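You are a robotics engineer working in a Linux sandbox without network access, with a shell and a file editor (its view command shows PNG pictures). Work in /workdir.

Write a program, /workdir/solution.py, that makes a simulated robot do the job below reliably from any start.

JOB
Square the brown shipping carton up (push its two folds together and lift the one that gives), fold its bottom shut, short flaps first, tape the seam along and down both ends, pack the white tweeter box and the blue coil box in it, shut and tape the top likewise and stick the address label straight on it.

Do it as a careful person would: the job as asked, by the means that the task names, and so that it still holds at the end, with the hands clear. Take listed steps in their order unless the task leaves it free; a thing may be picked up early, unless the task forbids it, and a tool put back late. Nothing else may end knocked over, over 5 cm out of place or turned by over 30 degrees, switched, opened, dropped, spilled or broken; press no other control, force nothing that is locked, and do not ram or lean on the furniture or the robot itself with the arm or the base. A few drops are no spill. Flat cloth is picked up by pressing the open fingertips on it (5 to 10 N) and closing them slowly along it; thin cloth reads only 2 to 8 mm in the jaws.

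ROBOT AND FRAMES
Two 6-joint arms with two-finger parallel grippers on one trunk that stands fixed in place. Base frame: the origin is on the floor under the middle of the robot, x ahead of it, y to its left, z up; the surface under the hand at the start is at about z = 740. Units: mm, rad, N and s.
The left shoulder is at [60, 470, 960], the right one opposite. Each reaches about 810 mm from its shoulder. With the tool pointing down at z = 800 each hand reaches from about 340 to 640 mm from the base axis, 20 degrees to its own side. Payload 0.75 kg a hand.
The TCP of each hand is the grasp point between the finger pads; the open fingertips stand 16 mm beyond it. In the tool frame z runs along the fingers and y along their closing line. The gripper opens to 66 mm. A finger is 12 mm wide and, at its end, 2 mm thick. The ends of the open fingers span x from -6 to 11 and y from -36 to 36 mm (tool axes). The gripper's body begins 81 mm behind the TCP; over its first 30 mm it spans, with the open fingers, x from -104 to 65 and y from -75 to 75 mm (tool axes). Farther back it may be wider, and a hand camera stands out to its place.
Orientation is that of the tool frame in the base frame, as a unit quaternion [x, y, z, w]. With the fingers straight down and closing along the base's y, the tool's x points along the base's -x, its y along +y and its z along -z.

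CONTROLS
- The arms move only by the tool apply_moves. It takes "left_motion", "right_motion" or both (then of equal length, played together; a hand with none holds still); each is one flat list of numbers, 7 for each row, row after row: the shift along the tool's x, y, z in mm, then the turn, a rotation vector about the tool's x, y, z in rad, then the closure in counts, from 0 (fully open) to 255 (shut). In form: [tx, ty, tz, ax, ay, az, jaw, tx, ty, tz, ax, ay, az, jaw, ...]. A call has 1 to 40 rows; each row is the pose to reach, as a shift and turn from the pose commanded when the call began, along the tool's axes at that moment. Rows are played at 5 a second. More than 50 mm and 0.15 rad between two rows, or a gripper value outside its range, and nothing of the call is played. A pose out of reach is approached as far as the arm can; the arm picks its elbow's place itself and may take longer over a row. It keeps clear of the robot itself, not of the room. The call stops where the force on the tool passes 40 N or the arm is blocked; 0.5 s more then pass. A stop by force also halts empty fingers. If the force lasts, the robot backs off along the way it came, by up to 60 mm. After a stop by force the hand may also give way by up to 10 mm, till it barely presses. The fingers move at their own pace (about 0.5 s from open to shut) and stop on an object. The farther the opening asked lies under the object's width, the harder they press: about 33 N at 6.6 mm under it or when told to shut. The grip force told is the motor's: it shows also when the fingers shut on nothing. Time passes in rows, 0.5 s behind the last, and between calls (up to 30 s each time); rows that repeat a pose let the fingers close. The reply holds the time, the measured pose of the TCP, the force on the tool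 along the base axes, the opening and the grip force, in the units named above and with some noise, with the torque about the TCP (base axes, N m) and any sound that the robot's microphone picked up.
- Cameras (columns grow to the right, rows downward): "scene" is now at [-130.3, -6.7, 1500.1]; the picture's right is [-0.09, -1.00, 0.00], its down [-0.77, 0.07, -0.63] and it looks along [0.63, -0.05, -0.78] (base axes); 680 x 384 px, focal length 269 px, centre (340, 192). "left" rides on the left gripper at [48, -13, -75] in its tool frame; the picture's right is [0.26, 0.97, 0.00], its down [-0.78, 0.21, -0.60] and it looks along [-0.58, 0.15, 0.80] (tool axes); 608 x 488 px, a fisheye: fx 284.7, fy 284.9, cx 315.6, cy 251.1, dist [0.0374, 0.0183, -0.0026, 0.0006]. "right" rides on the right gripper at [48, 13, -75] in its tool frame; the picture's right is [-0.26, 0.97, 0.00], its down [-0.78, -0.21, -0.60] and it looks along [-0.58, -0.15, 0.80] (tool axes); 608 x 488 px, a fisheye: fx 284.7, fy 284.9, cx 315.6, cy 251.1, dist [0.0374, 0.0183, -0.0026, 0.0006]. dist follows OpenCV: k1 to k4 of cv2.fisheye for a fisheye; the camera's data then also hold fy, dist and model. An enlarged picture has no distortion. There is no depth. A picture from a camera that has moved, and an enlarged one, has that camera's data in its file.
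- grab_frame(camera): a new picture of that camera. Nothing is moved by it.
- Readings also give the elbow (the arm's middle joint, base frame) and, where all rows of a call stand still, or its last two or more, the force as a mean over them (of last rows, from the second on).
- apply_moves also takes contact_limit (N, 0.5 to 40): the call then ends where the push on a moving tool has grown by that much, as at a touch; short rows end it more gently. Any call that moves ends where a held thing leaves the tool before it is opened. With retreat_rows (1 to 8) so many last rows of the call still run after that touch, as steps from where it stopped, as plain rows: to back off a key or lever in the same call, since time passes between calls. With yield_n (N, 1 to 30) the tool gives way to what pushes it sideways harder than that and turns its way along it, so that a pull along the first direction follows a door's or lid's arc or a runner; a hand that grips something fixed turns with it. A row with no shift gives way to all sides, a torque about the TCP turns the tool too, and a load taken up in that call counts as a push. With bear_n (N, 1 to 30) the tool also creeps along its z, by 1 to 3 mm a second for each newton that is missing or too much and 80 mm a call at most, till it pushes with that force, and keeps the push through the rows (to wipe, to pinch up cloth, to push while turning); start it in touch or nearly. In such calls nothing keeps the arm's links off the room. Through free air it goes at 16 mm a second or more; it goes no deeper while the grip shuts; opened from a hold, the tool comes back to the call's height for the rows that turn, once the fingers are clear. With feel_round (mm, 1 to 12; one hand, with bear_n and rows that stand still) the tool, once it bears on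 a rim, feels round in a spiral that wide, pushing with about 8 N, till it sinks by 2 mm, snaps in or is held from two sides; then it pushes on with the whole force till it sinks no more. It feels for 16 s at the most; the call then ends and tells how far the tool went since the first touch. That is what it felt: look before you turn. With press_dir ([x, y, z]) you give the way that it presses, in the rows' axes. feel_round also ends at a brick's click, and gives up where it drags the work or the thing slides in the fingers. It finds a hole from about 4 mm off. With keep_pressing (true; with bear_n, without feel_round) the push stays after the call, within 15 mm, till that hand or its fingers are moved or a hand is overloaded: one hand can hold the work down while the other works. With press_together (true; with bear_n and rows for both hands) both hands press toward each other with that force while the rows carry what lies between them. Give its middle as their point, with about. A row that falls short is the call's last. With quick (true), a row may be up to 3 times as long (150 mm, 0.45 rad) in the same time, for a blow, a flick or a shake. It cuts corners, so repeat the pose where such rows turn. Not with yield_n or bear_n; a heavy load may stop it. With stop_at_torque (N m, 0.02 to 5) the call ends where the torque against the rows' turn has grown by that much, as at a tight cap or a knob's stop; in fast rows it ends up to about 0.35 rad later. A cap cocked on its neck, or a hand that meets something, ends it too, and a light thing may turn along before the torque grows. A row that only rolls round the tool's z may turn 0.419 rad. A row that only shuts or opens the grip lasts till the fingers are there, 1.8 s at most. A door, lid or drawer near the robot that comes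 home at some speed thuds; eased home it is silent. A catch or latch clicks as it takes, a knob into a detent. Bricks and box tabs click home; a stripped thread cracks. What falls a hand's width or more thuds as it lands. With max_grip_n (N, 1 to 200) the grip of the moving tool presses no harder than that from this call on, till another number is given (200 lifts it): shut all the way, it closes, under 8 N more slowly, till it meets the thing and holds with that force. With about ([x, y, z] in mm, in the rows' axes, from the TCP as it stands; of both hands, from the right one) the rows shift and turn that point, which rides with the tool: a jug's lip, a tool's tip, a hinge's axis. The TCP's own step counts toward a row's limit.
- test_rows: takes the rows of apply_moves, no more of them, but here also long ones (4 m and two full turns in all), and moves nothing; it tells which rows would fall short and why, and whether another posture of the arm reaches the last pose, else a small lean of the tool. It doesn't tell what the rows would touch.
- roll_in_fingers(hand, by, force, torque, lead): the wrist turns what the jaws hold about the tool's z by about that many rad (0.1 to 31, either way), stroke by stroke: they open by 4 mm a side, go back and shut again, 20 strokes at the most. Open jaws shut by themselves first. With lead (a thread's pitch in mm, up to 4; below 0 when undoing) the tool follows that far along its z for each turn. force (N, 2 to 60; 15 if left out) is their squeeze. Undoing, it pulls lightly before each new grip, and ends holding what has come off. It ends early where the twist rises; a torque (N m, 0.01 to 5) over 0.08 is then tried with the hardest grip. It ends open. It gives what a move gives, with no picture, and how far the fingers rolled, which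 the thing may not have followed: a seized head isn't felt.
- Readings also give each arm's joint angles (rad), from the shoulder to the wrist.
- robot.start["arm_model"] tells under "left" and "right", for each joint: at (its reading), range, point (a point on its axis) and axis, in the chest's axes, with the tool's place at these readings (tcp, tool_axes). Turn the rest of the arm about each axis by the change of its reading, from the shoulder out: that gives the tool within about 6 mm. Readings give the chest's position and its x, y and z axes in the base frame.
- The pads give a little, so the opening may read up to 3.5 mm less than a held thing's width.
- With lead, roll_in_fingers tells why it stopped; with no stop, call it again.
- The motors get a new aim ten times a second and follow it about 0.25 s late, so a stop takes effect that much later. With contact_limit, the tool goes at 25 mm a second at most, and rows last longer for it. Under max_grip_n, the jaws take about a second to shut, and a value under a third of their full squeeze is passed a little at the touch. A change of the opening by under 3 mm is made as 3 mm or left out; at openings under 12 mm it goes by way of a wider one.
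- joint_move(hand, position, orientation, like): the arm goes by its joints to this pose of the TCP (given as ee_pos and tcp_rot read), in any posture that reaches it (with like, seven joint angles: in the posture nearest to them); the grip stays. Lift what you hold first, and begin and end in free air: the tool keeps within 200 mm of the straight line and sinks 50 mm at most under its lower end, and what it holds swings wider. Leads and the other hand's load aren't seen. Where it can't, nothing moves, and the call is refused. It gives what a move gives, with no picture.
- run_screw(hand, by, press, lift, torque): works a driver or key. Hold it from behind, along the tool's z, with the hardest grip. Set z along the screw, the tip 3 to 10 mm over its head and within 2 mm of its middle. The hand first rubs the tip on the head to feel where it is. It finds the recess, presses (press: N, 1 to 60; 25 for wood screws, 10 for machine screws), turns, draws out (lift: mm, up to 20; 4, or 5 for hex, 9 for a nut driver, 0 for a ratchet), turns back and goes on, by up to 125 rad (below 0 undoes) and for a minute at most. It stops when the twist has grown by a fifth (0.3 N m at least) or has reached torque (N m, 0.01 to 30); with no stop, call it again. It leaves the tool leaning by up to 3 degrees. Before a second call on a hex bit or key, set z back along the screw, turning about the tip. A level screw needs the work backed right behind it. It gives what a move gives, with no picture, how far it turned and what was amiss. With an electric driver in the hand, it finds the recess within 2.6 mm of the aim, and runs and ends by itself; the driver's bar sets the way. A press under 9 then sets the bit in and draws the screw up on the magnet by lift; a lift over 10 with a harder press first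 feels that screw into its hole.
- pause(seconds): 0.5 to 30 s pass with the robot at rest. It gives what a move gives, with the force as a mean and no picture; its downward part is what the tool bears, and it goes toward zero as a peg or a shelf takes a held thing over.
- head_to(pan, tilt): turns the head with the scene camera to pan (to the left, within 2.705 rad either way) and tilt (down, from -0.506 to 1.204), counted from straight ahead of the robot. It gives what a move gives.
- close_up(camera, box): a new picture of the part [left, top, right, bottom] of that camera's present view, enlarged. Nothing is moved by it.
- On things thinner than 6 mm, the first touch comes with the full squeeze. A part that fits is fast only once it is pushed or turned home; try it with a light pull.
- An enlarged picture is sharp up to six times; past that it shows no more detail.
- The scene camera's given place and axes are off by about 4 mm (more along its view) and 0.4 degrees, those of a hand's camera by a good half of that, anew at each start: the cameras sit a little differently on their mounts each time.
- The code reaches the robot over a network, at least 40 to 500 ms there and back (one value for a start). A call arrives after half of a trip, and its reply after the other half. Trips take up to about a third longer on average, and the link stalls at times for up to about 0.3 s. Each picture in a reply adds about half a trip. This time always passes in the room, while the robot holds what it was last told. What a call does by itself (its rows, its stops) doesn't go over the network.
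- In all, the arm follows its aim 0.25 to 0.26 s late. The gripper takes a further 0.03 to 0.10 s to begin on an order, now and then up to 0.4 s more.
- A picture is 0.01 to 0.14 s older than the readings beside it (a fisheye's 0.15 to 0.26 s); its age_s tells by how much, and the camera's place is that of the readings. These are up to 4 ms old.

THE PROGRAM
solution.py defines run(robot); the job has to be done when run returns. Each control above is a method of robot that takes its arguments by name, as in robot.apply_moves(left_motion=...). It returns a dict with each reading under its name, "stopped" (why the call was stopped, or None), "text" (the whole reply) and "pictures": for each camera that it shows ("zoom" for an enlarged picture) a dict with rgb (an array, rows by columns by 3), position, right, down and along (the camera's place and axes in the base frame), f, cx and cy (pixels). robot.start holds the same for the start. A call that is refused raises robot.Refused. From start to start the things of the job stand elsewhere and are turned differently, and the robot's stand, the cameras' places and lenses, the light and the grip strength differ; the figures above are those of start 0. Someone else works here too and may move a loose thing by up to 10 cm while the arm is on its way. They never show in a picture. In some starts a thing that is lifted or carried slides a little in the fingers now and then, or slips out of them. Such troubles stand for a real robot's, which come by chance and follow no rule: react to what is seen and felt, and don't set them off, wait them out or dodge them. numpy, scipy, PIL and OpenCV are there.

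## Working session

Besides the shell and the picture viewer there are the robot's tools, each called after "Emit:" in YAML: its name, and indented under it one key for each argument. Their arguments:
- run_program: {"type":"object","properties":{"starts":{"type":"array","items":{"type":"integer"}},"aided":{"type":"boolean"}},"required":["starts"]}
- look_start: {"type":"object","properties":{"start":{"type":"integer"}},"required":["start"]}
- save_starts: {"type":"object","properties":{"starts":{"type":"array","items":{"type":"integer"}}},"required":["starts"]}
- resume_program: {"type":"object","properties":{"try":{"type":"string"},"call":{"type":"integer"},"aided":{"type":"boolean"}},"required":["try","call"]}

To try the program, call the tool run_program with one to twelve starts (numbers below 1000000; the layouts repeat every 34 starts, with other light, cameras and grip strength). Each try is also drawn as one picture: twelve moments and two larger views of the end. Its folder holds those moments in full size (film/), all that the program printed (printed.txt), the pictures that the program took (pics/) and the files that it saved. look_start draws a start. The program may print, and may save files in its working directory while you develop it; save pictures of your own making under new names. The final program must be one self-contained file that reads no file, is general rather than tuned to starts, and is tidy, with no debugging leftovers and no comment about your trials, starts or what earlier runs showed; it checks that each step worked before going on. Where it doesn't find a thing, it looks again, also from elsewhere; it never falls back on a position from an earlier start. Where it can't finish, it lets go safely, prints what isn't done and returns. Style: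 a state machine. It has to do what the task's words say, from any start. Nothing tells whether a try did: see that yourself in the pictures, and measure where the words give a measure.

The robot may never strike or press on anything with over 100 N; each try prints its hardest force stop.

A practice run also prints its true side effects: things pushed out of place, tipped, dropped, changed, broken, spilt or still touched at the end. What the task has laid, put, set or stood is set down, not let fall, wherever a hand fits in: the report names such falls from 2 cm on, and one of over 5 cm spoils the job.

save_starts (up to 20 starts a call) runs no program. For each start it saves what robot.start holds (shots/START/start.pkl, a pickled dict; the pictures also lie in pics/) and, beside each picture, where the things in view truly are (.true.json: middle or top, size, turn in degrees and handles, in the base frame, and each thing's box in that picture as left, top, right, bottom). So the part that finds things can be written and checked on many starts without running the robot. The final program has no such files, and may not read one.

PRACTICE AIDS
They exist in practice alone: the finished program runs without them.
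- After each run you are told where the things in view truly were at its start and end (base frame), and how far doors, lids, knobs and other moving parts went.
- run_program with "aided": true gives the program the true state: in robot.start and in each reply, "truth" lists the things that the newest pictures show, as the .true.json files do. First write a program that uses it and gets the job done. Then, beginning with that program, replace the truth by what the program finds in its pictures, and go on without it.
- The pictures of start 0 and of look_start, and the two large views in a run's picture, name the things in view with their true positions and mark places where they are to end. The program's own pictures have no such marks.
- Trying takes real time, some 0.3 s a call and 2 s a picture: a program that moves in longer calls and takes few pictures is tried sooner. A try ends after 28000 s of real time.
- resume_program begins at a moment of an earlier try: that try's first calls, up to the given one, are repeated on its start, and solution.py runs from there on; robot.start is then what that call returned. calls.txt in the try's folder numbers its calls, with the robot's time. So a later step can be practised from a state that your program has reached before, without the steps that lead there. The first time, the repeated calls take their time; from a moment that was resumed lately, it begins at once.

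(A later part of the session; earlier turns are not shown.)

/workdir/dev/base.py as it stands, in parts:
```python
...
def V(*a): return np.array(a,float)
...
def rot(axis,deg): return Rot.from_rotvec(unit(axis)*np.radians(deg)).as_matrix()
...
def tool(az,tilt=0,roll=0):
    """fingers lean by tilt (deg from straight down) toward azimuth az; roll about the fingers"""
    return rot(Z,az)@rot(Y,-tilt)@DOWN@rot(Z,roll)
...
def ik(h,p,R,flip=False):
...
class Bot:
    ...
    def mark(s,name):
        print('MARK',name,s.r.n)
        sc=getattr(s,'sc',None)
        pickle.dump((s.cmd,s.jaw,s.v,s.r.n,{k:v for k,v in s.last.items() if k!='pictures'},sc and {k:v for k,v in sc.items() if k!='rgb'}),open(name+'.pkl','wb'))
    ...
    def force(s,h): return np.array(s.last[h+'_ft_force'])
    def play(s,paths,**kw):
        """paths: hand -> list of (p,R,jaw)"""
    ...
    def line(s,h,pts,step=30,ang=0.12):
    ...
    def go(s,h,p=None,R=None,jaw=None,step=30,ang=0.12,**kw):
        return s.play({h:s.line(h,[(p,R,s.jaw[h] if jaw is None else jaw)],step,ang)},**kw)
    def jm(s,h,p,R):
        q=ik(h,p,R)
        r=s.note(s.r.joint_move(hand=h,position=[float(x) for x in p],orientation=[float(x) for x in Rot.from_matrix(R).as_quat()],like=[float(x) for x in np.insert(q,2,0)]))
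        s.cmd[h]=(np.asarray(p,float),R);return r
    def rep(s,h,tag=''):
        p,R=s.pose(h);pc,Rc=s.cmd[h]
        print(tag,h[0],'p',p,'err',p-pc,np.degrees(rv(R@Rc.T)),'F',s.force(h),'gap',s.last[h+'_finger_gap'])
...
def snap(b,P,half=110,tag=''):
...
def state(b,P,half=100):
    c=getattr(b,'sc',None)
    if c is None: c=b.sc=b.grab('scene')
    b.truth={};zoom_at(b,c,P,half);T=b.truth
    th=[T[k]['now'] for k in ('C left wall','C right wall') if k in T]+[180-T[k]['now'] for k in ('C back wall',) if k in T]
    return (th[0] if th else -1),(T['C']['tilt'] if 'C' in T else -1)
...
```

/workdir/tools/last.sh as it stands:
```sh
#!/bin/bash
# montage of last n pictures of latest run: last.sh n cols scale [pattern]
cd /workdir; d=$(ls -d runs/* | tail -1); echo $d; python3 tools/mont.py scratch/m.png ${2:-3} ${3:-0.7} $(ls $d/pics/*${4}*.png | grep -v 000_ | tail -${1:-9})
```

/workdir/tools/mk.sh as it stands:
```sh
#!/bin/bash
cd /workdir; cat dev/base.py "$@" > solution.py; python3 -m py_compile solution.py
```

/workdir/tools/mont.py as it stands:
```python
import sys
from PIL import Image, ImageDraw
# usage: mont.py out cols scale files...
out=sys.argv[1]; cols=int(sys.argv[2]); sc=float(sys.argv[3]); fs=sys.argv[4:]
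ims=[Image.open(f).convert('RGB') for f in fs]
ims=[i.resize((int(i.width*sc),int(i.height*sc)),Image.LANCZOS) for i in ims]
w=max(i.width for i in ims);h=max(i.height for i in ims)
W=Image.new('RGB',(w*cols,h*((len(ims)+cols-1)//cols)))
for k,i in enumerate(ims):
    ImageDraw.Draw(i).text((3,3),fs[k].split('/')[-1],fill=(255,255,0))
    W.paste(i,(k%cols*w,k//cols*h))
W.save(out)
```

Emit:
resume_program:
  try: "017_start27"
  call: 49
  aided: true

```text
start 27: the program ran to its end; ended at 165 s after 30 calls; force stops 0; side effects: ship carton right is still touched; picture: runs/020_start27/film.png
truly, at the start (base frame, mm): brown shipping carton middle [383.0, -249.0, 742.0], turned -73.0 degrees; white tweeter box middle [339.0, 22.0, 769.0], turned 93.0 degrees; brown shipping carton inside top [340.0, -262.0, 818.0], turned -73.0 degrees; blue coil box middle [330.0, 111.0, 765.0], turned 97.0 degrees; address label middle [507.0, 14.0, 815.0], turned -123.0 degrees; orange parts tray middle [335.0, 66.0, 746.0], turned 95.0 degrees; label feeder middle [529.0, -1.0, 777.0], turned -123.0 degrees; brown shipping carton back wall middle [427.0, -392.0, 751.0], turned to 178.0 degrees (shut 90.0, open 0.0); brown shipping carton back top flap middle [512.0, -365.0, 751.0], turned to 0.0 degrees (shut 90.0, open 0.0); brown shipping carton back bottom flap middle [343.0, -418.0, 751.0], turned to 0.0 degrees (shut 90.0, open 0.0); brown shipping carton left top flap middle [453.0, -190.0, 748.0], turned to 0.0 degrees (shut 90.0, open 0.0); brown shipping carton left wall middle [372.0, -215.0, 748.0], turned to 2.0 degrees (shut 90.0, open 0.0); brown shipping carton front top flap middle [467.0, -222.0, 742.0], turned to 0.0 degrees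 (shut 90.0, open 0.0); brown shipping carton front bottom flap middle [298.0, -275.0, 742.0], turned to 0.0 degrees (shut 90.0, open 0.0); red tape gun middle [460.0, -595.0, 769.0], turned 10.0 degrees; brown shipping carton left bottom flap middle [291.0, -241.0, 748.0], turned to 0.0 degrees (shut 90.0, open 0.0)
truly, at the end (base frame, mm): brown shipping carton middle [389.0, -173.0, 742.0], turned -86.0 degrees; white tweeter box middle [334.0, 41.0, 769.0], turned 76.0 degrees; brown shipping carton inside top [344.0, -176.0, 819.0], turned -86.0 degrees; blue coil box middle [330.0, 111.0, 765.0], turned 97.0 degrees; address label middle [507.0, 14.0, 815.0], turned -123.0 degrees; brown shipping carton right wall middle [397.0, -296.0, 818.0], turned to 81.5 degrees (shut 90.0, open 0.0); brown shipping carton left wall middle [382.0, -73.0, 818.0], turned to 81.5 degrees (shut 90.0, open 0.0); brown shipping carton left bottom flap middle [297.0, -80.0, 818.0], turned to 1.5 degrees (shut 90.0, open 0.0); brown shipping carton right top flap middle [482.0, -290.0, 818.0], turned to 0.3 degrees (shut 90.0, open 0.0); brown shipping carton right bottom flap middle [312.0, -301.0, 817.0], turned to 1.4 degrees (shut 90.0, open 0.0); brown shipping carton back wall middle [390.0, -195.0, 894.0], turned to 98.5 degrees (shut 90.0, open 0.0); brown shipping carton left top flap middle [466.0, -69.0, 818.0], turned to 2.6 degrees (shut 90.0, open 0.0); brown shipping carton back top flap middle [478.0, -189.0, 894.0], turned to 0.0 degrees (shut 90.0, open 0.0); brown shipping carton back bottom flap middle [301.0, -201.0, 894.0], turned to -0.8 degrees (shut 90.0, open 0.0); orange parts tray middle [335.0, 66.0, 746.0], turned 95.0 degrees; brown shipping carton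 front bottom flap middle [300.0, -179.0, 742.0], turned to 0.6 degrees (shut 90.0, open 0.0)
truly, parts that move: brown shipping carton back wall turns from 90 (shut) to 0 (open) degrees: 178 at the start, 91.9 to 178 on the way, 98.5 at the end; brown shipping carton back top flap turns from 90 (shut) to 0 (open) degrees: 0 at the start, 0 to 0 on the way, 0 at the end; brown shipping carton back bottom flap turns from 90 (shut) to 0 (open) degrees: 0 at the start, -0.8 to 0 on the way, -0.8 at the end; brown shipping carton left top flap turns from 90 (shut) to 0 (open) degrees: 0 at the start, 0 to 2.6 on the way, 2.6 at the end; brown shipping carton left wall turns from 90 (shut) to 0 (open) degrees: 2 at the start, 2 to 88.1 on the way, 81.5 at the end; brown shipping carton front top flap turns from 90 (shut) to 0 (open) degrees: 0 at the start, 0 to 0.1 on the way, 0.1 at the end; brown shipping carton front bottom flap turns from 90 (shut) to 0 (open) degrees: 0 at the start, 0 to 0.9 on the way, 0.6 at the end; brown shipping carton left bottom flap turns from 90 (shut) to 0 (open) degrees: 0 at the start, 0 to 2.3 on the way, 1.5 at the end
left [ 1.3  0.8  1.5 -2.1  0.5  1.5] [ 0.8  0.7  1.5  1.6  0.8 -1.2]
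right [-0.3  0.5  2.1  1.2  1.3  2.8] [ 0.1  0.8  1.4  0.8  1.8 -1.6]
 l p [ 332.3 -127.7  835. ] err [-2.   4.6 -9.5] [ 1.1  0.3 -0.3] F [-6.3 16.   6.3] gap 65.6
 r p [ 416.7 -389.6  840.3] err [-0.5 -2.2 -4.2] [ 0.1  0.7 -0.1] F [ 8.2 -4.3 -1. ] gap 66.0
0 [7.9 8.2] -29 16 (88.0, 1)|4 [10.5 13. ] -35 21 (87.3, 3)|8 [5.2 1.7] -21 9 (59.4, 22)|12 [5.3 1.6] -20 9 (54.8, 25)|16 [4.7 0.9] -21 9 (50.1, 28)|20 [4.8 0.4] -19 8 (47.0, 30)|24 [5.  2.3] -21 11 (43.1, 31)|
SNAP  lw=43 rw=43 th=43 C ([396, -235, 798], -61, 31) I [337, -222, 864]
SNAP  lw=48 rw=48 th=48 C ([409, -260, 831], -61, 53) I [343, -224, 878]
SNAP  lw=55 rb=2 rw=55 th=55 C ([427, -189, 802], -77, 32) I [377, -157, 868]
 l p [363.3 -94.4 891.5] err [-0.3  0.3 -5. ] [ 0.8 -0.5 -0.3] F [-0.2  0.3  4.9] gap 65.6
 r p [ 425.  -301.7  893.1] err [ -1.7 -12.8  -3.4] [-1.3  0.8 -0.7] F [-22.8 -13.2   9.1] gap 64.6
SNAP  lb=2 lt=2 lw=57 rb=6 rw=57 th=57 C ([424, -191, 791], -79, 27) I [374, -165, 860]
 l p [362.5 -94.3 869.6] err [-1.1  0.4 -3.9] [ 0.5  0.1 -0.3] F [ 2.  -1.6  5. ] gap 65.6
 r p [ 422.9 -308.9  872.6] err [ -3.8 -20.   -0.9] [-1.6  1.9  0.1] F [-20.3 -21.4  12.6] gap 63.6
SNAP  lw=73 rw=73 th=73 C ([414, -190, 777], -84, 19) I [366, -170, 849]
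SNAP  lt=3 lw=82 rw=82 th=82 C ([389, -173, 742], -86, 0) I [344, -176, 819]
{'name': 'brown shipping carton', 'centre': [389.0, -173.0, 742.0], 'size': [220.0, 101.0, 4.0], 'yaw': -86.0, 'tilt': 0, 'foot_top_z': [740.0, 744.0]}
MARK stood 79
```

```bash
cd /workdir; tools/last.sh 9 3 0.7 zoom
```

```text
runs/020_start27
```

View /workdir/scratch/m.png

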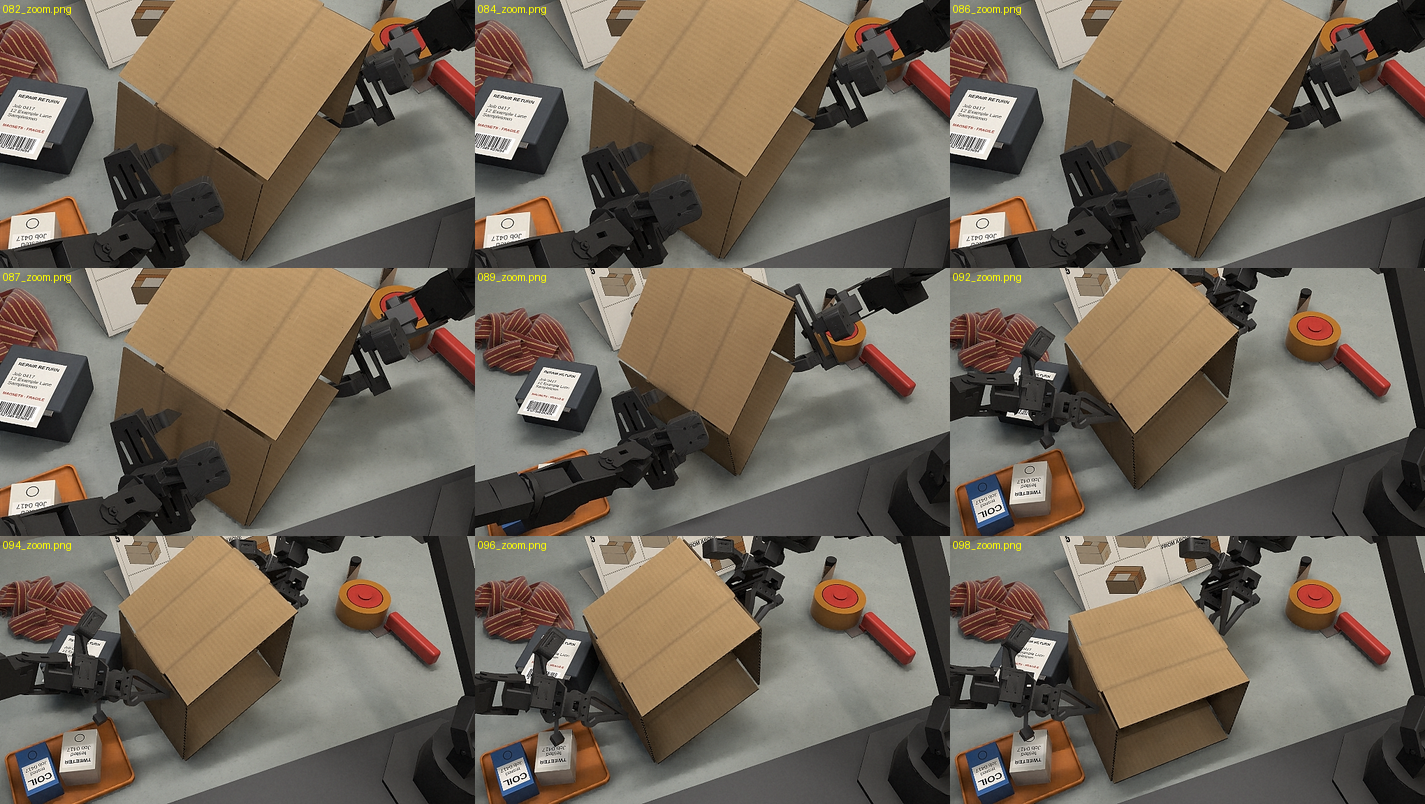

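```bash
cd /workdir
cat > dev/e12.py <<'E'
def run(robot):
    b=Bot(robot,'017_start27/sq30');L,R='left','right'
    def tube():
        state(b,V(400,-230,800),130);C=b.truth['C'];yaw=C['yaw'];u=rot(Z,yaw)@X;v=np.cross(Z,u)
        return V(*C['centre'][:2],740),yaw,u,v
    c,yaw,u,v=tube()
    Rp=tool(yaw+90,15);p=c-140*v+Z*146
    b.go(R,b.cmd[R][0]+Z*60,jaw=255);b.jm(R,p+Z*60,Rp)
    b.play({R:b.line(R,[(p,Rp),(p+v*85,Rp),(p+v*60+Z*60,Rp,0)],step=15)})
    c,yaw,u,v=tube();print(c,yaw)
    g=c-v*80+Z*155
    for ro in (90,-90):
        Rg=tool(yaw+90+15,90,ro);print(ro,np.degrees(ik(R,g-Rg[:,2]*70,Rg)),np.degrees(ik(R,g,Rg,True)))
    Rg=tool(yaw+90+15,90,-90)
    b.jm(R,g-Rg[:,2]*70+Z*60,Rg);b.go(R,g-Rg[:,2]*70,step=15);b.rep(R);snap(b,c,130)
    b.go(R,g,step=15);b.go(R,jaw=255);b.rep(R);snap(b,c,130)
    b.v=dict(u=u,v=v,yaw=yaw);b.mark('pinch')
    g2=V(440,-220,1010)
    b.play({R:[(g+(g2-g)*min(1,k/14),rot(u,-90*k/20)@Rg,255) for k in range(1,21)]});b.rep(R);snap(b,c+Z*100,150)
    b.go(R,V(440,-220,945),step=10);b.rep(R);snap(b,c+Z*100,150)
    b.go(R,jaw=150);b.go(R,V(440,-220,1050),step=15);snap(b,c+Z*100,150)
    b.mark('stood')
E
tools/mk.sh dev/e12.py
```

```text
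(no output)
```

Emit:
resume_program:
  try: "017_start27"
  call: 49
  aided: true

```text
start 27: the program ran to its end; ended at 158 s after 18 calls; force stops 0; side effects: none; picture: runs/021_start27/film.png
truly, at the start (base frame, mm): brown shipping carton middle [383.0, -249.0, 742.0], turned -73.0 degrees; white tweeter box middle [339.0, 22.0, 769.0], turned 93.0 degrees; brown shipping carton inside top [340.0, -262.0, 818.0], turned -73.0 degrees; blue coil box middle [330.0, 111.0, 765.0], turned 97.0 degrees; address label middle [507.0, 14.0, 815.0], turned -123.0 degrees; orange parts tray middle [335.0, 66.0, 746.0], turned 95.0 degrees; label feeder middle [529.0, -1.0, 777.0], turned -123.0 degrees; brown shipping carton back wall middle [427.0, -392.0, 751.0], turned to 178.0 degrees (shut 90.0, open 0.0); brown shipping carton back top flap middle [512.0, -365.0, 751.0], turned to 0.0 degrees (shut 90.0, open 0.0); brown shipping carton back bottom flap middle [343.0, -418.0, 751.0], turned to 0.0 degrees (shut 90.0, open 0.0); brown shipping carton left top flap middle [453.0, -190.0, 748.0], turned to 0.0 degrees (shut 90.0, open 0.0); brown shipping carton left wall middle [372.0, -215.0, 748.0], turned to 2.0 degrees (shut 90.0, open 0.0); brown shipping carton front top flap middle [467.0, -222.0, 742.0], turned to 0.0 degrees (shut 90.0, open 0.0); brown shipping carton front bottom flap middle [298.0, -275.0, 742.0], turned to 0.0 degrees (shut 90.0, open 0.0); red tape gun middle [460.0, -595.0, 769.0], turned 10.0 degrees; brown shipping carton left bottom flap middle [291.0, -241.0, 748.0], turned to 0.0 degrees (shut 90.0, open 0.0)
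truly, at the end (base frame, mm): brown shipping carton middle [499.0, -218.0, 742.0], turned -83.0 degrees; white tweeter box middle [334.0, 41.0, 769.0], turned 76.0 degrees; blue coil box middle [330.0, 111.0, 765.0], turned 97.0 degrees; address label middle [507.0, 14.0, 815.0], turned -123.0 degrees; brown shipping carton back bottom flap middle [419.0, -298.0, 877.0], turned to 1.6 degrees (shut 90.0, open 0.0); brown shipping carton back wall middle [507.0, -287.0, 879.0], turned to 117.5 degrees (shut 90.0, open 0.0); brown shipping carton left bottom flap middle [405.0, -152.0, 811.0], turned to -0.0 degrees (shut 90.0, open 0.0); brown shipping carton right bottom flap middle [432.0, -375.0, 809.0], turned to -1.0 degrees (shut 90.0, open 0.0); brown shipping carton left wall middle [489.0, -142.0, 811.0], turned to 62.5 degrees (shut 90.0, open 0.0); orange parts tray middle [335.0, 66.0, 746.0], turned 95.0 degrees; brown shipping carton back top flap middle [595.0, -276.0, 879.0], turned to 0.0 degrees (shut 90.0, open 0.0); brown shipping carton front bottom flap middle [411.0, -229.0, 743.0], turned to 1.2 degrees (shut 90.0, open 0.0); brown shipping carton right wall middle [517.0, -364.0, 809.0], turned to 62.5 degrees (shut 90.0, open 0.0); brown shipping carton left top flap middle [574.0, -131.0, 811.0], turned to -0.0 degrees (shut 90.0, open 0.0); brown shipping carton right top flap middle [601.0, -353.0, 809.0], turned to 0.0 degrees (shut 90.0, open 0.0); label feeder middle [529.0, -1.0, 777.0], turned -123.0 degrees
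truly, parts that move: brown shipping carton back wall turns from 90 (shut) to 0 (open) degrees: 178 at the start, 92.8 to 178 on the way, 117.5 at the end; brown shipping carton back top flap turns from 90 (shut) to 0 (open) degrees: 0 at the start, 0 to 0 on the way, 0 at the end; brown shipping carton back bottom flap turns from 90 (shut) to 0 (open) degrees: 0 at the start, 0 to 1.7 on the way, 1.6 at the end; brown shipping carton left top flap turns from 90 (shut) to 0 (open) degrees: 0 at the start, 0 to 0 on the way, -0 at the end; brown shipping carton left wall turns from 90 (shut) to 0 (open) degrees: 2 at the start, 2 to 87.2 on the way, 62.5 at the end; brown shipping carton front top flap turns from 90 (shut) to 0 (open) degrees: 0 at the start, 0 to 0.2 on the way, 0.2 at the end; brown shipping carton front bottom flap turns from 90 (shut) to 0 (open) degrees: 0 at the start, 0 to 1.2 on the way, 1.2 at the end; brown shipping carton left bottom flap turns from 90 (shut) to 0 (open) degrees: 0 at the start, 0 to 0 on the way, -0 at the end
[ 450. -233.  740.] -71.0
90 [ 33.5  34.3 167.1 179.5 111.4 -90.2] [ 33.7  28.7 154.6  -0.3 -93.3  90. ]
-90 [ 33.5  34.3 167.1 179.5 111.4  89.8] [ 33.7  28.7 154.6  -0.3 -93.3 -90. ]
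 r p [ 313.9 -299.1  919.8] err [-2.4 -0.9 24.8] [-0.5  0.6  0.1] F [-3.  -2.9 13.1] gap 65.6
SNAP  lw=64 rw=64 th=64 C ([465, -227, 742], -76, 0) I None
 r p [ 371.  -261.   910.4] err [-3.4 -2.  15.4] [-1.2  1.6  0.1] F [ -6.9  -2.2 -13.9] gap 0.0
SNAP  bb=2 lw=62 rw=62 th=62 C ([499, -218, 742], -83, 0) I None
MARK pinch 60
 r p [ 405.6 -238.7  967.4] err [-34.4 -18.7 -42.6] [ 17.2 -51.    0.4] F [ 0.8 -3.7 -4.1] gap 0.0
SNAP  bb=2 lw=62 rw=62 th=62 C ([499, -218, 742], -83, 0) I None
 r p [ 455.9 -222.5  940.3] err [15.9 -2.5 -4.7] [ 17.2 -51.5   0.2] F [-10.4  -5.6   4. ] gap 0.0
SNAP  bb=2 lw=62 rw=62 th=62 C ([499, -218, 742], -83, 0) I None
SNAP  bb=2 lw=62 rw=62 th=62 C ([499, -218, 742], -83, 0) I None
MARK stood 67
```

```bash
cd /workdir; tools/last.sh 6 3 0.7 zoom
```

```text
runs/021_start27
```

View /workdir/scratch/m.png

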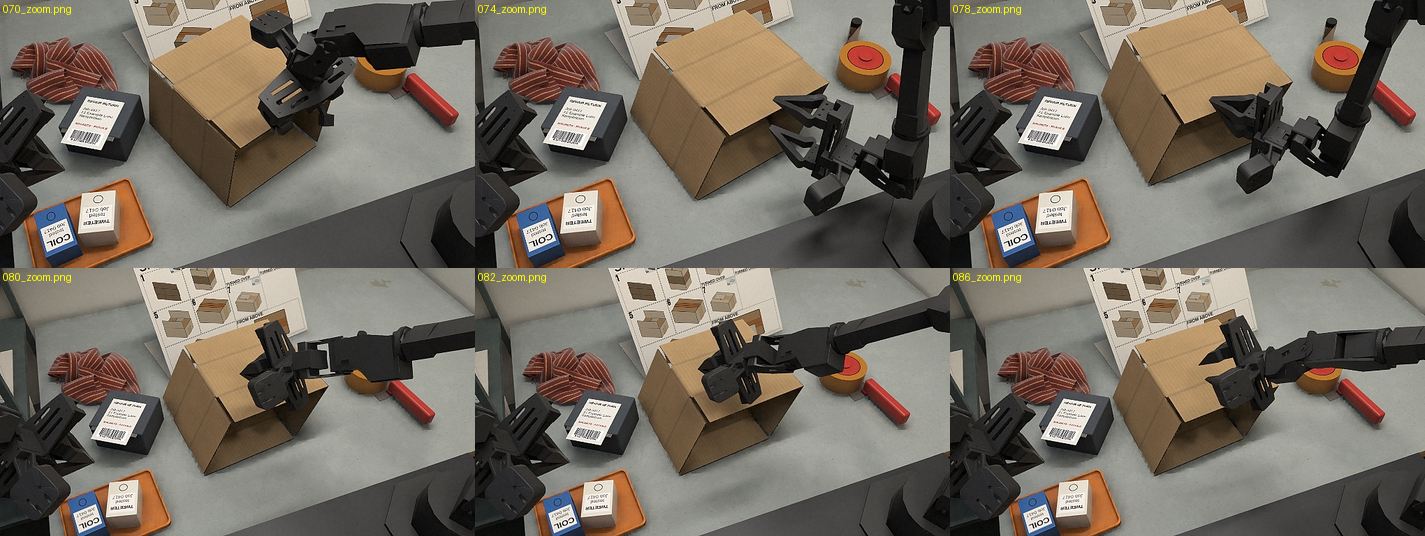

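```bash
cd /workdir; cat >> dev/base.py <<'E'
def track(h,q,poses):
    out=[]
    for P in poses:
        c=[]
        for f in (0,1):
            k=ik(h,P[0],P[1],f)
            if k is None: continue
            for i in (3,5): k[i]+=2*np.pi*np.round((q[i]-k[i])/(2*np.pi))
            c.append(k)
        if not c: out.append(q*np.nan);continue
        q=min(c,key=lambda k:np.abs(k-q).sum());out.append(q)
    return np.array(out)
def show(h,q,poses,tag=''):
    Q=np.degrees(track(h,q,poses));print(tag,h[0],'min',np.nanmin(Q,0).round(),'max',np.nanmax(Q,0).round(),'step %.0f'%np.nanmax(np.abs(np.diff(Q,axis=0))),'NAN' if np.isnan(Q).any() else '')
E
cat > dev/e12.py <<'E'
def run(robot):
    b=Bot(robot,'017_start27/sq30');L,R='left','right'
    def tube():
        state(b,V(400,-230,800),130);C=b.truth['C'];yaw=C['yaw'];u=rot(Z,yaw)@X;v=np.cross(Z,u)
        return V(*C['centre'][:2],740),yaw,u,v
    c,yaw,u,v=tube()
    Rp=tool(yaw+90,15);p=c-140*v+Z*156
    b.go(R,b.cmd[R][0]+Z*60,jaw=255)
    b.play({R:b.line(R,[(p+Z*60,Rp),(p,Rp),(p+v*75,Rp),(p+v*50+Z*90,Rp,0)],step=15)})
    c,yaw,u,v=tube();print(c,yaw)
    Rg=tool(yaw+90,50,-90);g=c-v*88+Z*152-Rg[:,2]*16
    path=b.line(R,[(g-v*60+Z*60,Rg),(g-v*60,Rg)],step=15);show(R,b.q(R),path)
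    b.play({R:path});b.rep(R);snap(b,c,130)
    b.go(R,g,step=15);b.rep(R);snap(b,c,130)
    b.go(R,g+Z*25,jaw=255,step=5);b.rep(R);snap(b,c,130)
    b.v=dict(u=u,v=v,yaw=yaw);b.mark('pinch')
    g=g+Z*25;g2=V(440,-220,1010)
    path=[(g+(g2-g)*k/14,rot(u,-50*k/14)@Rg,255) for k in range(1,15)];show(R,b.q(R),path)
    b.play({R:path});b.rep(R);snap(b,c+Z*100,150)
    b.go(R,V(440,-220,965),step=10);b.rep(R);snap(b,c+Z*100,150)
    b.go(R,jaw=150);b.go(R,V(440,-220,1050),step=15);snap(b,c+Z*100,150)
    b.mark('stood')
E
tools/mk.sh dev/e12.py
```

```text
(no output)
```

Emit:
resume_program:
  try: "017_start27"
  call: 49
  aided: true

```text
start 27: the program ran to its end; ended at 159 s after 17 calls; force stops 0; side effects: none; picture: runs/022_start27/film.png
truly, at the start (base frame, mm): brown shipping carton middle [383.0, -249.0, 742.0], turned -73.0 degrees; white tweeter box middle [339.0, 22.0, 769.0], turned 93.0 degrees; brown shipping carton inside top [340.0, -262.0, 818.0], turned -73.0 degrees; blue coil box middle [330.0, 111.0, 765.0], turned 97.0 degrees; address label middle [507.0, 14.0, 815.0], turned -123.0 degrees; orange parts tray middle [335.0, 66.0, 746.0], turned 95.0 degrees; label feeder middle [529.0, -1.0, 777.0], turned -123.0 degrees; brown shipping carton back wall middle [427.0, -392.0, 751.0], turned to 178.0 degrees (shut 90.0, open 0.0); brown shipping carton back top flap middle [512.0, -365.0, 751.0], turned to 0.0 degrees (shut 90.0, open 0.0); brown shipping carton back bottom flap middle [343.0, -418.0, 751.0], turned to 0.0 degrees (shut 90.0, open 0.0); brown shipping carton left top flap middle [453.0, -190.0, 748.0], turned to 0.0 degrees (shut 90.0, open 0.0); brown shipping carton left wall middle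 [372.0, -215.0, 748.0], turned to 2.0 degrees (shut 90.0, open 0.0); brown shipping carton front top flap middle [467.0, -222.0, 742.0], turned to 0.0 degrees (shut 90.0, open 0.0); brown shipping carton front bottom flap middle [298.0, -275.0, 742.0], turned to 0.0 degrees (shut 90.0, open 0.0); red tape gun middle [460.0, -595.0, 769.0], turned 10.0 degrees; brown shipping carton left bottom flap middle [291.0, -241.0, 748.0], turned to 0.0 degrees (shut 90.0, open 0.0)
truly, at the end (base frame, mm): brown shipping carton middle [462.0, -243.0, 742.0], turned -58.0 degrees; white tweeter box middle [334.0, 41.0, 769.0], turned 76.0 degrees; brown shipping carton inside top [424.0, -267.0, 818.0], turned -58.0 degrees; blue coil box middle [330.0, 111.0, 765.0], turned 97.0 degrees; address label middle [507.0, 14.0, 815.0], turned -123.0 degrees; brown shipping carton back bottom flap middle [412.0, -313.0, 917.0], turned to -42.1 degrees (shut 90.0, open 0.0); brown shipping carton back wall middle [479.0, -271.0, 892.0], turned to 102.6 degrees (shut 90.0, open 0.0); brown shipping carton back top flap middle [554.0, -224.0, 892.0], turned to 0.1 degrees (shut 90.0, open 0.0); brown shipping carton left wall middle [411.0, -162.0, 817.0], turned to 77.4 degrees (shut 90.0, open 0.0); brown shipping carton left bottom flap middle [339.0, -207.0, 817.0], turned to 0.0 degrees (shut 90.0, open 0.0); brown shipping carton left top flap middle [484.0, -118.0, 817.0], turned to 1.5 degrees (shut 90.0, open 0.0); orange parts tray middle [335.0, 66.0, 746.0], turned 95.0 degrees; brown shipping carton right wall middle [529.0, -352.0, 817.0], turned to 77.4 degrees (shut 90.0, open 0.0); brown shipping carton right bottom flap middle [457.0, -397.0, 816.0], turned to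 -0.0 degrees (shut 90.0, open 0.0); brown shipping carton right top flap middle [601.0, -306.0, 817.0], turned to 1.4 degrees (shut 90.0, open 0.0); brown shipping carton front bottom flap middle [386.0, -290.0, 743.0], turned to 1.1 degrees (shut 90.0, open 0.0)
truly, parts that move: brown shipping carton back wall turns from 90 (shut) to 0 (open) degrees: 178 at the start, 92.8 to 178 on the way, 102.6 at the end; brown shipping carton back top flap turns from 90 (shut) to 0 (open) degrees: 0 at the start, 0 to 0.1 on the way, 0.1 at the end; brown shipping carton back bottom flap turns from 90 (shut) to 0 (open) degrees: 0 at the start, -88.7 to 0.8 on the way, -42.1 at the end; brown shipping carton left top flap turns from 90 (shut) to 0 (open) degrees: 0 at the start, 0 to 1.6 on the way, 1.5 at the end; brown shipping carton left wall turns from 90 (shut) to 0 (open) degrees: 2 at the start, 2 to 87.2 on the way, 77.4 at the end; brown shipping carton front top flap turns from 90 (shut) to 0 (open) degrees: 0 at the start, 0 to 4.6 on the way, 4.6 at the end; brown shipping carton front bottom flap turns from 90 (shut) to 0 (open) degrees: 0 at the start, 0 to 1.5 on the way, 1.1 at the end; brown shipping carton left bottom flap turns from 90 (shut) to 0 (open) degrees: 0 at the start, 0 to 0 on the way, 0 at the end
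[ 443. -240.  740.] -70.0
 r min [  44.  -31.  125. -101.   25.   -6.] max [ 56. -18. 159. -10.  59.  36.] step 12 
 r p [ 292.8 -293.9  903.5] err [0.4 0.9 1.2] [0.2 0.3 0. ] F [2.7 0.1 5.6] gap 65.6
SNAP  lw=81 rw=81 th=81 C ([443, -240, 742], -70, 0) I None
 r p [ 344.  -278.4  898.1] err [-4.8 -4.1 -4.2] [-0.6  0.4  0.2] F [-11.2  -5.8   1.7] gap 65.6
SNAP  lw=81 rw=81 th=81 C ([443, -240, 742], -70, 0) I None
 r p [ 348.9 -278.3  921.2] err [ 0.1 -4.  -6.1] [-0.1  0.4 -1. ] F [-2.   0.2 -4.2] gap 4.8
SNAP  bb=-30 lw=71 rw=71 th=71 C ([438, -219, 742], -71, 0) I None
MARK pinch 59
 r min [ 33. -13.  73. -72.  18. -77.] max [ 43.  19. 143.  -0.  87.  -2.] step 22 
 r p [ 438.5 -221.9 1005.4] err [-1.5 -1.9 -4.6] [-0.3  0.  -0.6] F [-15.  -10.4  -5. ] gap 3.1
SNAP  bb=-62 lw=70 rw=70 th=70 C ([438, -210, 785], -71, 21) I [424, -211, 873]
 r p [ 437.8 -228.8  976.5] err [-2.2 -8.8 11.5] [-0.8  0.   1.2] F [-4.2 -6.5 25.8] gap 4.4
SNAP  bb=-89 lw=76 rt=3 rw=76 th=76 C ([453, -217, 755], -65, 9) I [424, -230, 838]
SNAP  bb=-42 lw=77 rw=77 th=77 C ([462, -243, 742], -58, 0) I [424, -267, 819]
MARK stood 66
```

```bash
cd /workdir; tools/last.sh 6 3 0.7 zoom
```

```text
runs/022_start27
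```

View /workdir/scratch/m.png

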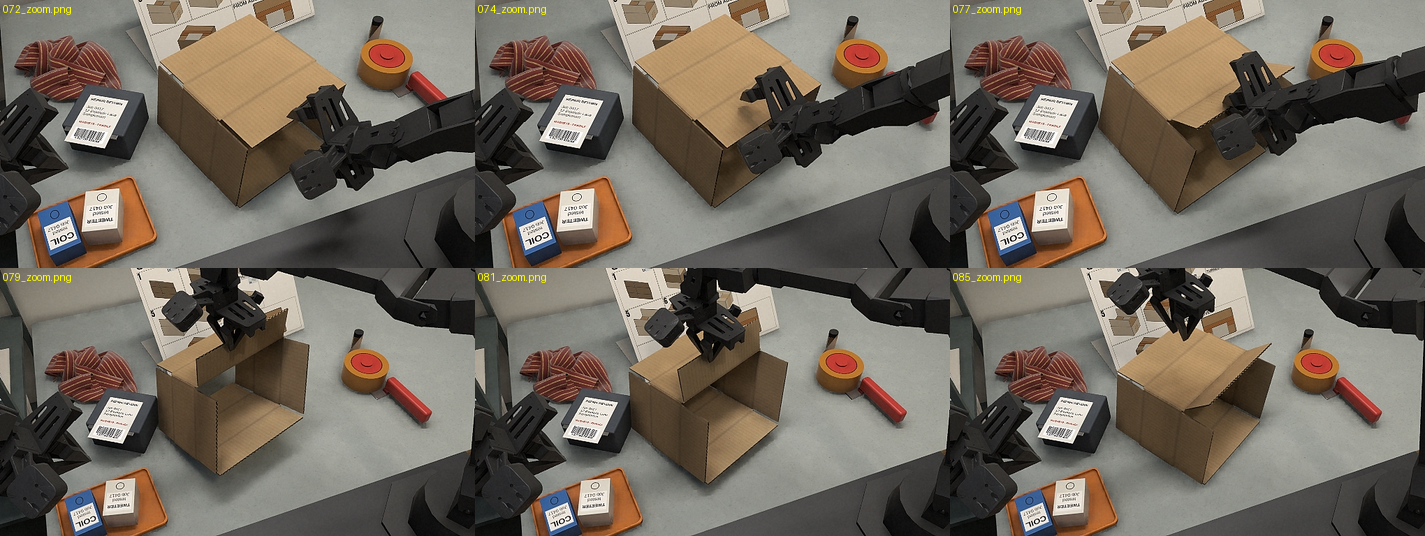

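```bash
cd /workdir; cat > dev/e13.py <<'E'
def run(robot):
    b=Bot(robot,'022_start27/pinch');L,R='left','right'
    u,v,yaw=[b.v[k] for k in ('u','v','yaw')];g,Rg=b.cmd[R];c=V(400,-230,800)
    g2=V(420,-220,1070)
    path=[(g+(g2-g)*V(k/16,k/16,min(1,k/10)),rot(u,-50*max(0,k-3)/13)@Rg,255) for k in range(1,17)];show(R,b.q(R),path)
    b.play({R:path});b.rep(R);snap(b,c+Z*100,150)
    b.go(R,R=rot(u,-70)@Rg);b.rep(R);snap(b,c+Z*100,150)
    b.go(R,V(420,-220,1000),step=10);b.rep(R);snap(b,c+Z*100,150)
    b.go(R,V(420,-220,968),rot(u,-50)@Rg,step=5);b.rep(R);snap(b,c+Z*100,150)
    b.go(R,jaw=150);b.go(R,V(420,-220,1050),step=15);snap(b,c+Z*100,150)
    b.mark('stood')
E
tools/mk.sh dev/e13.py
```

```text
(no output)
```

Emit:
resume_program:
  try: "022_start27"
  call: 59
  aided: true

```text
start 27: the program ran to its end; ended at 163 s after 11 calls; force stops 0; side effects: none; picture: runs/023_start27/film.png
truly, at the start (base frame, mm): brown shipping carton middle [383.0, -249.0, 742.0], turned -73.0 degrees; white tweeter box middle [339.0, 22.0, 769.0], turned 93.0 degrees; brown shipping carton inside top [340.0, -262.0, 818.0], turned -73.0 degrees; blue coil box middle [330.0, 111.0, 765.0], turned 97.0 degrees; address label middle [507.0, 14.0, 815.0], turned -123.0 degrees; orange parts tray middle [335.0, 66.0, 746.0], turned 95.0 degrees; label feeder middle [529.0, -1.0, 777.0], turned -123.0 degrees; brown shipping carton back wall middle [427.0, -392.0, 751.0], turned to 178.0 degrees (shut 90.0, open 0.0); brown shipping carton back top flap middle [512.0, -365.0, 751.0], turned to 0.0 degrees (shut 90.0, open 0.0); brown shipping carton back bottom flap middle [343.0, -418.0, 751.0], turned to 0.0 degrees (shut 90.0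, open 0.0); brown shipping carton left top flap middle [453.0, -190.0, 748.0], turned to 0.0 degrees (shut 90.0, open 0.0); brown shipping carton left wall middle [372.0, -215.0, 748.0], turned to 2.0 degrees (shut 90.0, open 0.0); brown shipping carton front top flap middle [467.0, -222.0, 742.0], turned to 0.0 degrees (shut 90.0, open 0.0); brown shipping carton front bottom flap middle [298.0, -275.0, 742.0], turned to 0.0 degrees (shut 90.0, open 0.0); red tape gun middle [460.0, -595.0, 769.0], turned 10.0 degrees; brown shipping carton left bottom flap middle [291.0, -241.0, 748.0], turned to 0.0 degrees (shut 90.0, open 0.0)
truly, at the end (base frame, mm): brown shipping carton middle [272.0, -272.0, 866.0], turned -72.0 degrees; white tweeter box middle [334.0, 41.0, 769.0], turned 76.0 degrees; brown shipping carton inside top [345.0, -249.0, 911.0], turned -72.0 degrees; blue coil box middle [330.0, 111.0, 765.0], turned 97.0 degrees; address label middle [507.0, 14.0, 815.0], turned -123.0 degrees; brown shipping carton back bottom flap middle [425.0, -263.0, 955.0], turned to -0.5 degrees (shut 90.0, open 0.0); brown shipping carton left bottom flap middle [315.0, -161.0, 951.0], turned to 0.0 degrees (shut 90.0, open 0.0); brown shipping carton back wall middle [425.0, -263.0, 866.0], turned to 104.6 degrees (shut 90.0, open 0.0); brown shipping carton front bottom flap middle [272.0, -272.0, 955.0], turned to 0.2 degrees (shut 90.0, open 0.0); brown shipping carton right bottom flap middle [382.0, -375.0, 951.0], turned to -1.4 degrees (shut 90.0, open 0.0); brown shipping carton left wall middle [315.0, -161.0, 866.0], turned to 75.4 degrees (shut 90.0, open 0.0); brown shipping carton right wall middle [382.0, -374.0, 866.0], turned to 75.4 degrees (shut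 90.0, open 0.0); orange parts tray middle [335.0, 66.0, 746.0], turned 95.0 degrees; brown shipping carton back top flap middle [425.0, -263.0, 778.0], turned to 1.0 degrees (shut 90.0, open 0.0); brown shipping carton left top flap middle [315.0, -161.0, 782.0], turned to -0.0 degrees (shut 90.0, open 0.0); brown shipping carton right top flap middle [382.0, -374.0, 782.0], turned to -0.0 degrees (shut 90.0, open 0.0)
truly, parts that move: brown shipping carton back wall turns from 90 (shut) to 0 (open) degrees: 178 at the start, 92.8 to 178 on the way, 104.6 at the end; brown shipping carton back top flap turns from 90 (shut) to 0 (open) degrees: 0 at the start, 0 to 10.2 on the way, 1 at the end; brown shipping carton back bottom flap turns from 90 (shut) to 0 (open) degrees: 0 at the start, -30.1 to 15.8 on the way, -0.5 at the end; brown shipping carton left top flap turns from 90 (shut) to 0 (open) degrees: 0 at the start, 0 to 0 on the way, -0 at the end; brown shipping carton left wall turns from 90 (shut) to 0 (open) degrees: 2 at the start, 2 to 87.2 on the way, 75.4 at the end; brown shipping carton front top flap turns from 90 (shut) to 0 (open) degrees: 0 at the start, 0 to 1.3 on the way, 1.3 at the end; brown shipping carton front bottom flap turns from 90 (shut) to 0 (open) degrees: 0 at the start, 0 to 0.2 on the way, 0.2 at the end; brown shipping carton left bottom flap turns from 90 (shut) to 0 (open) degrees: 0 at the start, 0 to 0 on the way, 0 at the end
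 r min [ 35. -17.  67. -84.  19. -75.] max [ 44.  16. 145.  -0.  97.  10.] step 22 
 r p [ 418.9 -220.  1063.2] err [-1.1  0.  -6.8] [-0.7  0.6 -0. ] F [-17.6 -11.3 -12.1] gap 2.4
SNAP  bb=-12 lw=75 rw=75 th=75 C ([296, -265, 912], -70, 77) I [356, -240, 973]
 r p [ 420.2 -219.3 1062.8] err [ 0.2  0.7 -7.2] [-0.5  0.3  0.3] F [-23.3 -15.2 -14.8] gap 2.4
SNAP  bb=-13 lw=75 rw=75 th=75 C ([256, -277, 961], -70, 95) I [331, -247, 998]
 r p [ 420.7 -219.6  984.8] err [  0.7   0.4 -15.2] [-1.1  1.8  0.1] F [21.4 13.8  7.7] gap 2.4
SNAP  bb=-13 lw=75 rw=75 th=75 C ([255, -280, 887], -69, 97) I [330, -249, 922]
 r p [ 428.2 -225.2  977. ] err [ 8.2 -5.2  9. ] [ 0.4 -1.2 -0.6] F [17.4  3.4 22.5] gap 2.4
SNAP  bb=16 bt=10 lw=75 rw=75 th=75 C ([283, -272, 895], -70, 104) I [363, -243, 921]
SNAP  lw=75 rw=75 th=75 C ([272, -272, 866], -72, 90) I [345, -249, 911]
MARK stood 70
```

```bash
cd /workdir; tools/last.sh 5 3 0.7 zoom
```

```text
runs/023_start27
```

View /workdir/scratch/m.png

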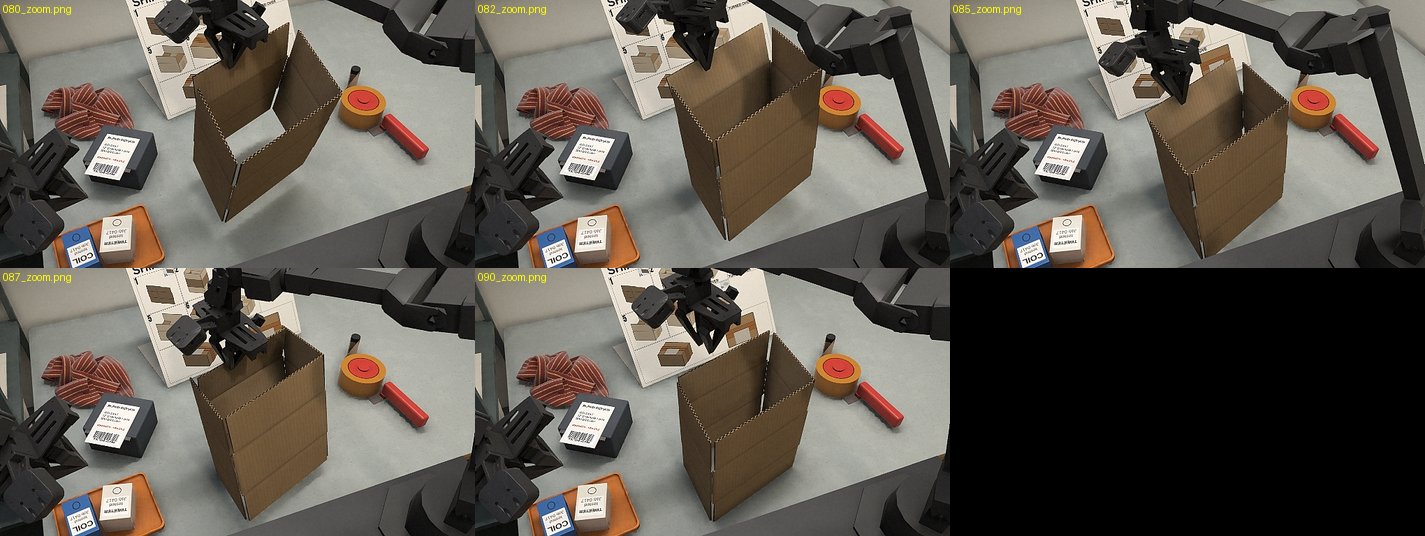

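```bash
cd /workdir
cat > dev/e10.py <<'E'
def run(robot):
    b=Bot(robot,'014_start27/up');L,R='left','right'
    u,c,yaw,D=[b.v[k] for k in ('u','c','yaw','D')];v=np.cross(Z,u)
    RR=b.cmd[R][1];off=V(0,-33,16);pl,RL=b.cmd[L]
    def arc(th,push=0,dz=0):
        t=np.radians(th);return D+150*np.cos(t)*u+Z*(150*np.sin(t)+dz)-u*push-RR@off
    def wait(t):
        for k in range(t//30): b.r.pause(seconds=30)
    b.go(R,arc(86,3,-4),step=5)
    b.play({L:b.line(L,[(pl-u*10+Z*8,RL),(pl-u*100+Z*120,RL),(pl-u*200+Z*250,RL)],step=15)});print(state(b,c+70*u+Z*50),b.force(R))
    b.play({R:b.line(R,[(arc(a,3,-6),None) for a in (90,95,100,105,110,115,120,125,130,132)],step=10)})
    wait(240)
    print('held',state(b,c+Z*50),b.force(R),b.truth['C']['centre'])
    b.play({R:b.line(R,[(arc(a,3,2),None) for a in (125,115,105,95,90)],step=10)})
    print('back',state(b,c+Z*50),b.force(R),b.truth['C']['centre'])
    b.play({R:b.line(R,[(arc(a,3,8),None) for a in (85,80,75)]+[(arc(75,0,50),None)],step=10)})
    s=state(b,c+Z*50);print('  loose',s,b.force(R),b.truth['C']['centre'])
    for k in range(3):
        wait(90);s=state(b,c+Z*50);print('  later',s)
    b.mark('sq')
    D=V(*b.truth['C']['centre'][:2],743)+73*u
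    b.go(R,arc(s[0],0,20),step=8);b.go(R,arc(s[0],0,-3),step=4);print(state(b,c+Z*50),b.force(R))
    b.play({R:b.line(R,[(arc(a,0,-4),None) for a in (85,80,75,70,65)],step=10)});print('down',state(b,c+Z*50),b.force(R))
    for a,dz in ((65,0),(68,2),(71,4),(74,6),(77,8),(80,12),(80,40)):
        b.go(R,arc(a,0,dz),step=2);print(state(b,c+Z*50),end='')
E
tools/mk.sh dev/e10.py
```

```text
(no output)
```

Emit:
resume_program:
  try: "014_start27"
  call: 25
  aided: true

```text
start 27: the program ran to its end; ended at 588 s after 48 calls; force stops 0; side effects: none; picture: runs/024_start27/film.png
truly, at the start (base frame, mm): brown shipping carton middle [383.0, -249.0, 742.0], turned -73.0 degrees; white tweeter box middle [339.0, 22.0, 769.0], turned 93.0 degrees; brown shipping carton inside top [340.0, -262.0, 818.0], turned -73.0 degrees; blue coil box middle [330.0, 111.0, 765.0], turned 97.0 degrees; address label middle [507.0, 14.0, 815.0], turned -123.0 degrees; orange parts tray middle [335.0, 66.0, 746.0], turned 95.0 degrees; label feeder middle [529.0, -1.0, 777.0], turned -123.0 degrees; brown shipping carton back wall middle [427.0, -392.0, 751.0], turned to 178.0 degrees (shut 90.0, open 0.0); brown shipping carton back top flap middle [512.0, -365.0, 751.0], turned to 0.0 degrees (shut 90.0, open 0.0); brown shipping carton back bottom flap middle [343.0, -418.0, 751.0], turned to 0.0 degrees (shut 90.0, open 0.0); brown shipping carton left top flap middle [453.0, -190.0, 748.0], turned to 0.0 degrees (shut 90.0, open 0.0); brown shipping carton left wall middle [372.0, -215.0, 748.0], turned to 2.0 degrees (shut 90.0, open 0.0); brown shipping carton front top flap middle [467.0, -222.0, 742.0], turned to 0.0 degrees (shut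 90.0, open 0.0); brown shipping carton front bottom flap middle [298.0, -275.0, 742.0], turned to 0.0 degrees (shut 90.0, open 0.0); red tape gun middle [460.0, -595.0, 769.0], turned 10.0 degrees; brown shipping carton left bottom flap middle [291.0, -241.0, 748.0], turned to 0.0 degrees (shut 90.0, open 0.0)
truly, at the end (base frame, mm): brown shipping carton middle [438.0, -419.0, 742.0], turned -72.0 degrees; white tweeter box middle [335.0, 41.0, 769.0], turned 77.0 degrees; blue coil box middle [330.0, 111.0, 765.0], turned 97.0 degrees; address label middle [507.0, 14.0, 815.0], turned -123.0 degrees; brown shipping carton back wall middle [436.0, -413.0, 895.0], turned to 87.3 degrees (shut 90.0, open 0.0); brown shipping carton back bottom flap middle [351.0, -440.0, 895.0], turned to 0.0 degrees (shut 90.0, open 0.0); brown shipping carton back top flap middle [520.0, -386.0, 895.0], turned to 0.0 degrees (shut 90.0, open 0.0); brown shipping carton right wall middle [471.0, -523.0, 819.0], turned to 92.7 degrees (shut 90.0, open 0.0); brown shipping carton right bottom flap middle [390.0, -548.0, 818.0], turned to 0.0 degrees (shut 90.0, open 0.0); brown shipping carton right top flap middle [552.0, -497.0, 818.0], turned to 0.0 degrees (shut 90.0, open 0.0); brown shipping carton left wall middle [403.0, -309.0, 819.0], turned to 92.7 degrees (shut 90.0, open 0.0); brown shipping carton left bottom flap middle [322.0, -335.0, 819.0], turned to -0.0 degrees (shut 90.0, open 0.0); brown shipping carton front bottom flap middle [353.0, -446.0, 742.0], turned to 0.2 degrees (shut 90.0, open 0.0); brown shipping carton left top flap middle [484.0, -284.0, 819.0], turned to -0.0 degrees (shut 90.0, open 0.0); red tape gun middle [461.0, -605.0, 769.0], turned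 7.0 degrees; brown shipping carton front top flap middle [523.0, -392.0, 742.0], turned to 1.1 degrees (shut 90.0, open 0.0)
truly, parts that move: brown shipping carton back wall turns from 90 (shut) to 0 (open) degrees: 178 at the start, 45 to 178 on the way, 87.3 at the end; brown shipping carton back top flap turns from 90 (shut) to 0 (open) degrees: 0 at the start, 0 to 0 on the way, 0 at the end; brown shipping carton back bottom flap turns from 90 (shut) to 0 (open) degrees: 0 at the start, 0 to 0 on the way, 0 at the end; brown shipping carton left top flap turns from 90 (shut) to 0 (open) degrees: 0 at the start, 0 to 0 on the way, -0 at the end; brown shipping carton left wall turns from 90 (shut) to 0 (open) degrees: 2 at the start, 2 to 135 on the way, 92.7 at the end; brown shipping carton front top flap turns from 90 (shut) to 0 (open) degrees: 0 at the start, 0 to 1.7 on the way, 1.1 at the end; brown shipping carton front bottom flap turns from 90 (shut) to 0 (open) degrees: 0 at the start, 0 to 0.2 on the way, 0.2 at the end; brown shipping carton left bottom flap turns from 90 (shut) to 0 (open) degrees: 0 at the start, 0 to 0 on the way, -0 at the end
(86.7, 0) [-3.8 -5.  18.8]
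held (135.0, 0) [-4.1 -6.2 14.4] [386.0, -240.0, 742.0]
back (121.8, 3) [ 5.2  2.6 -6.5] [399.0, -319.0, 748.0]
  loose (112.9, 14) [ -2.1   1.2 -10. ] [411.0, -369.0, 771.0]
  later (114.9, 22)
  later (114.6, 22)
  later (114.6, 22)
MARK sq 54
(129.0, 7) [3.4 0.8 7.1]
down (90.3, 0) [-21.4   1.1  24.6]
(89.8, 0)(91.8, 0)(95.1, 0)(98.9, 0)(101.9, 0)(105.0, 0)(92.7, 0)
```

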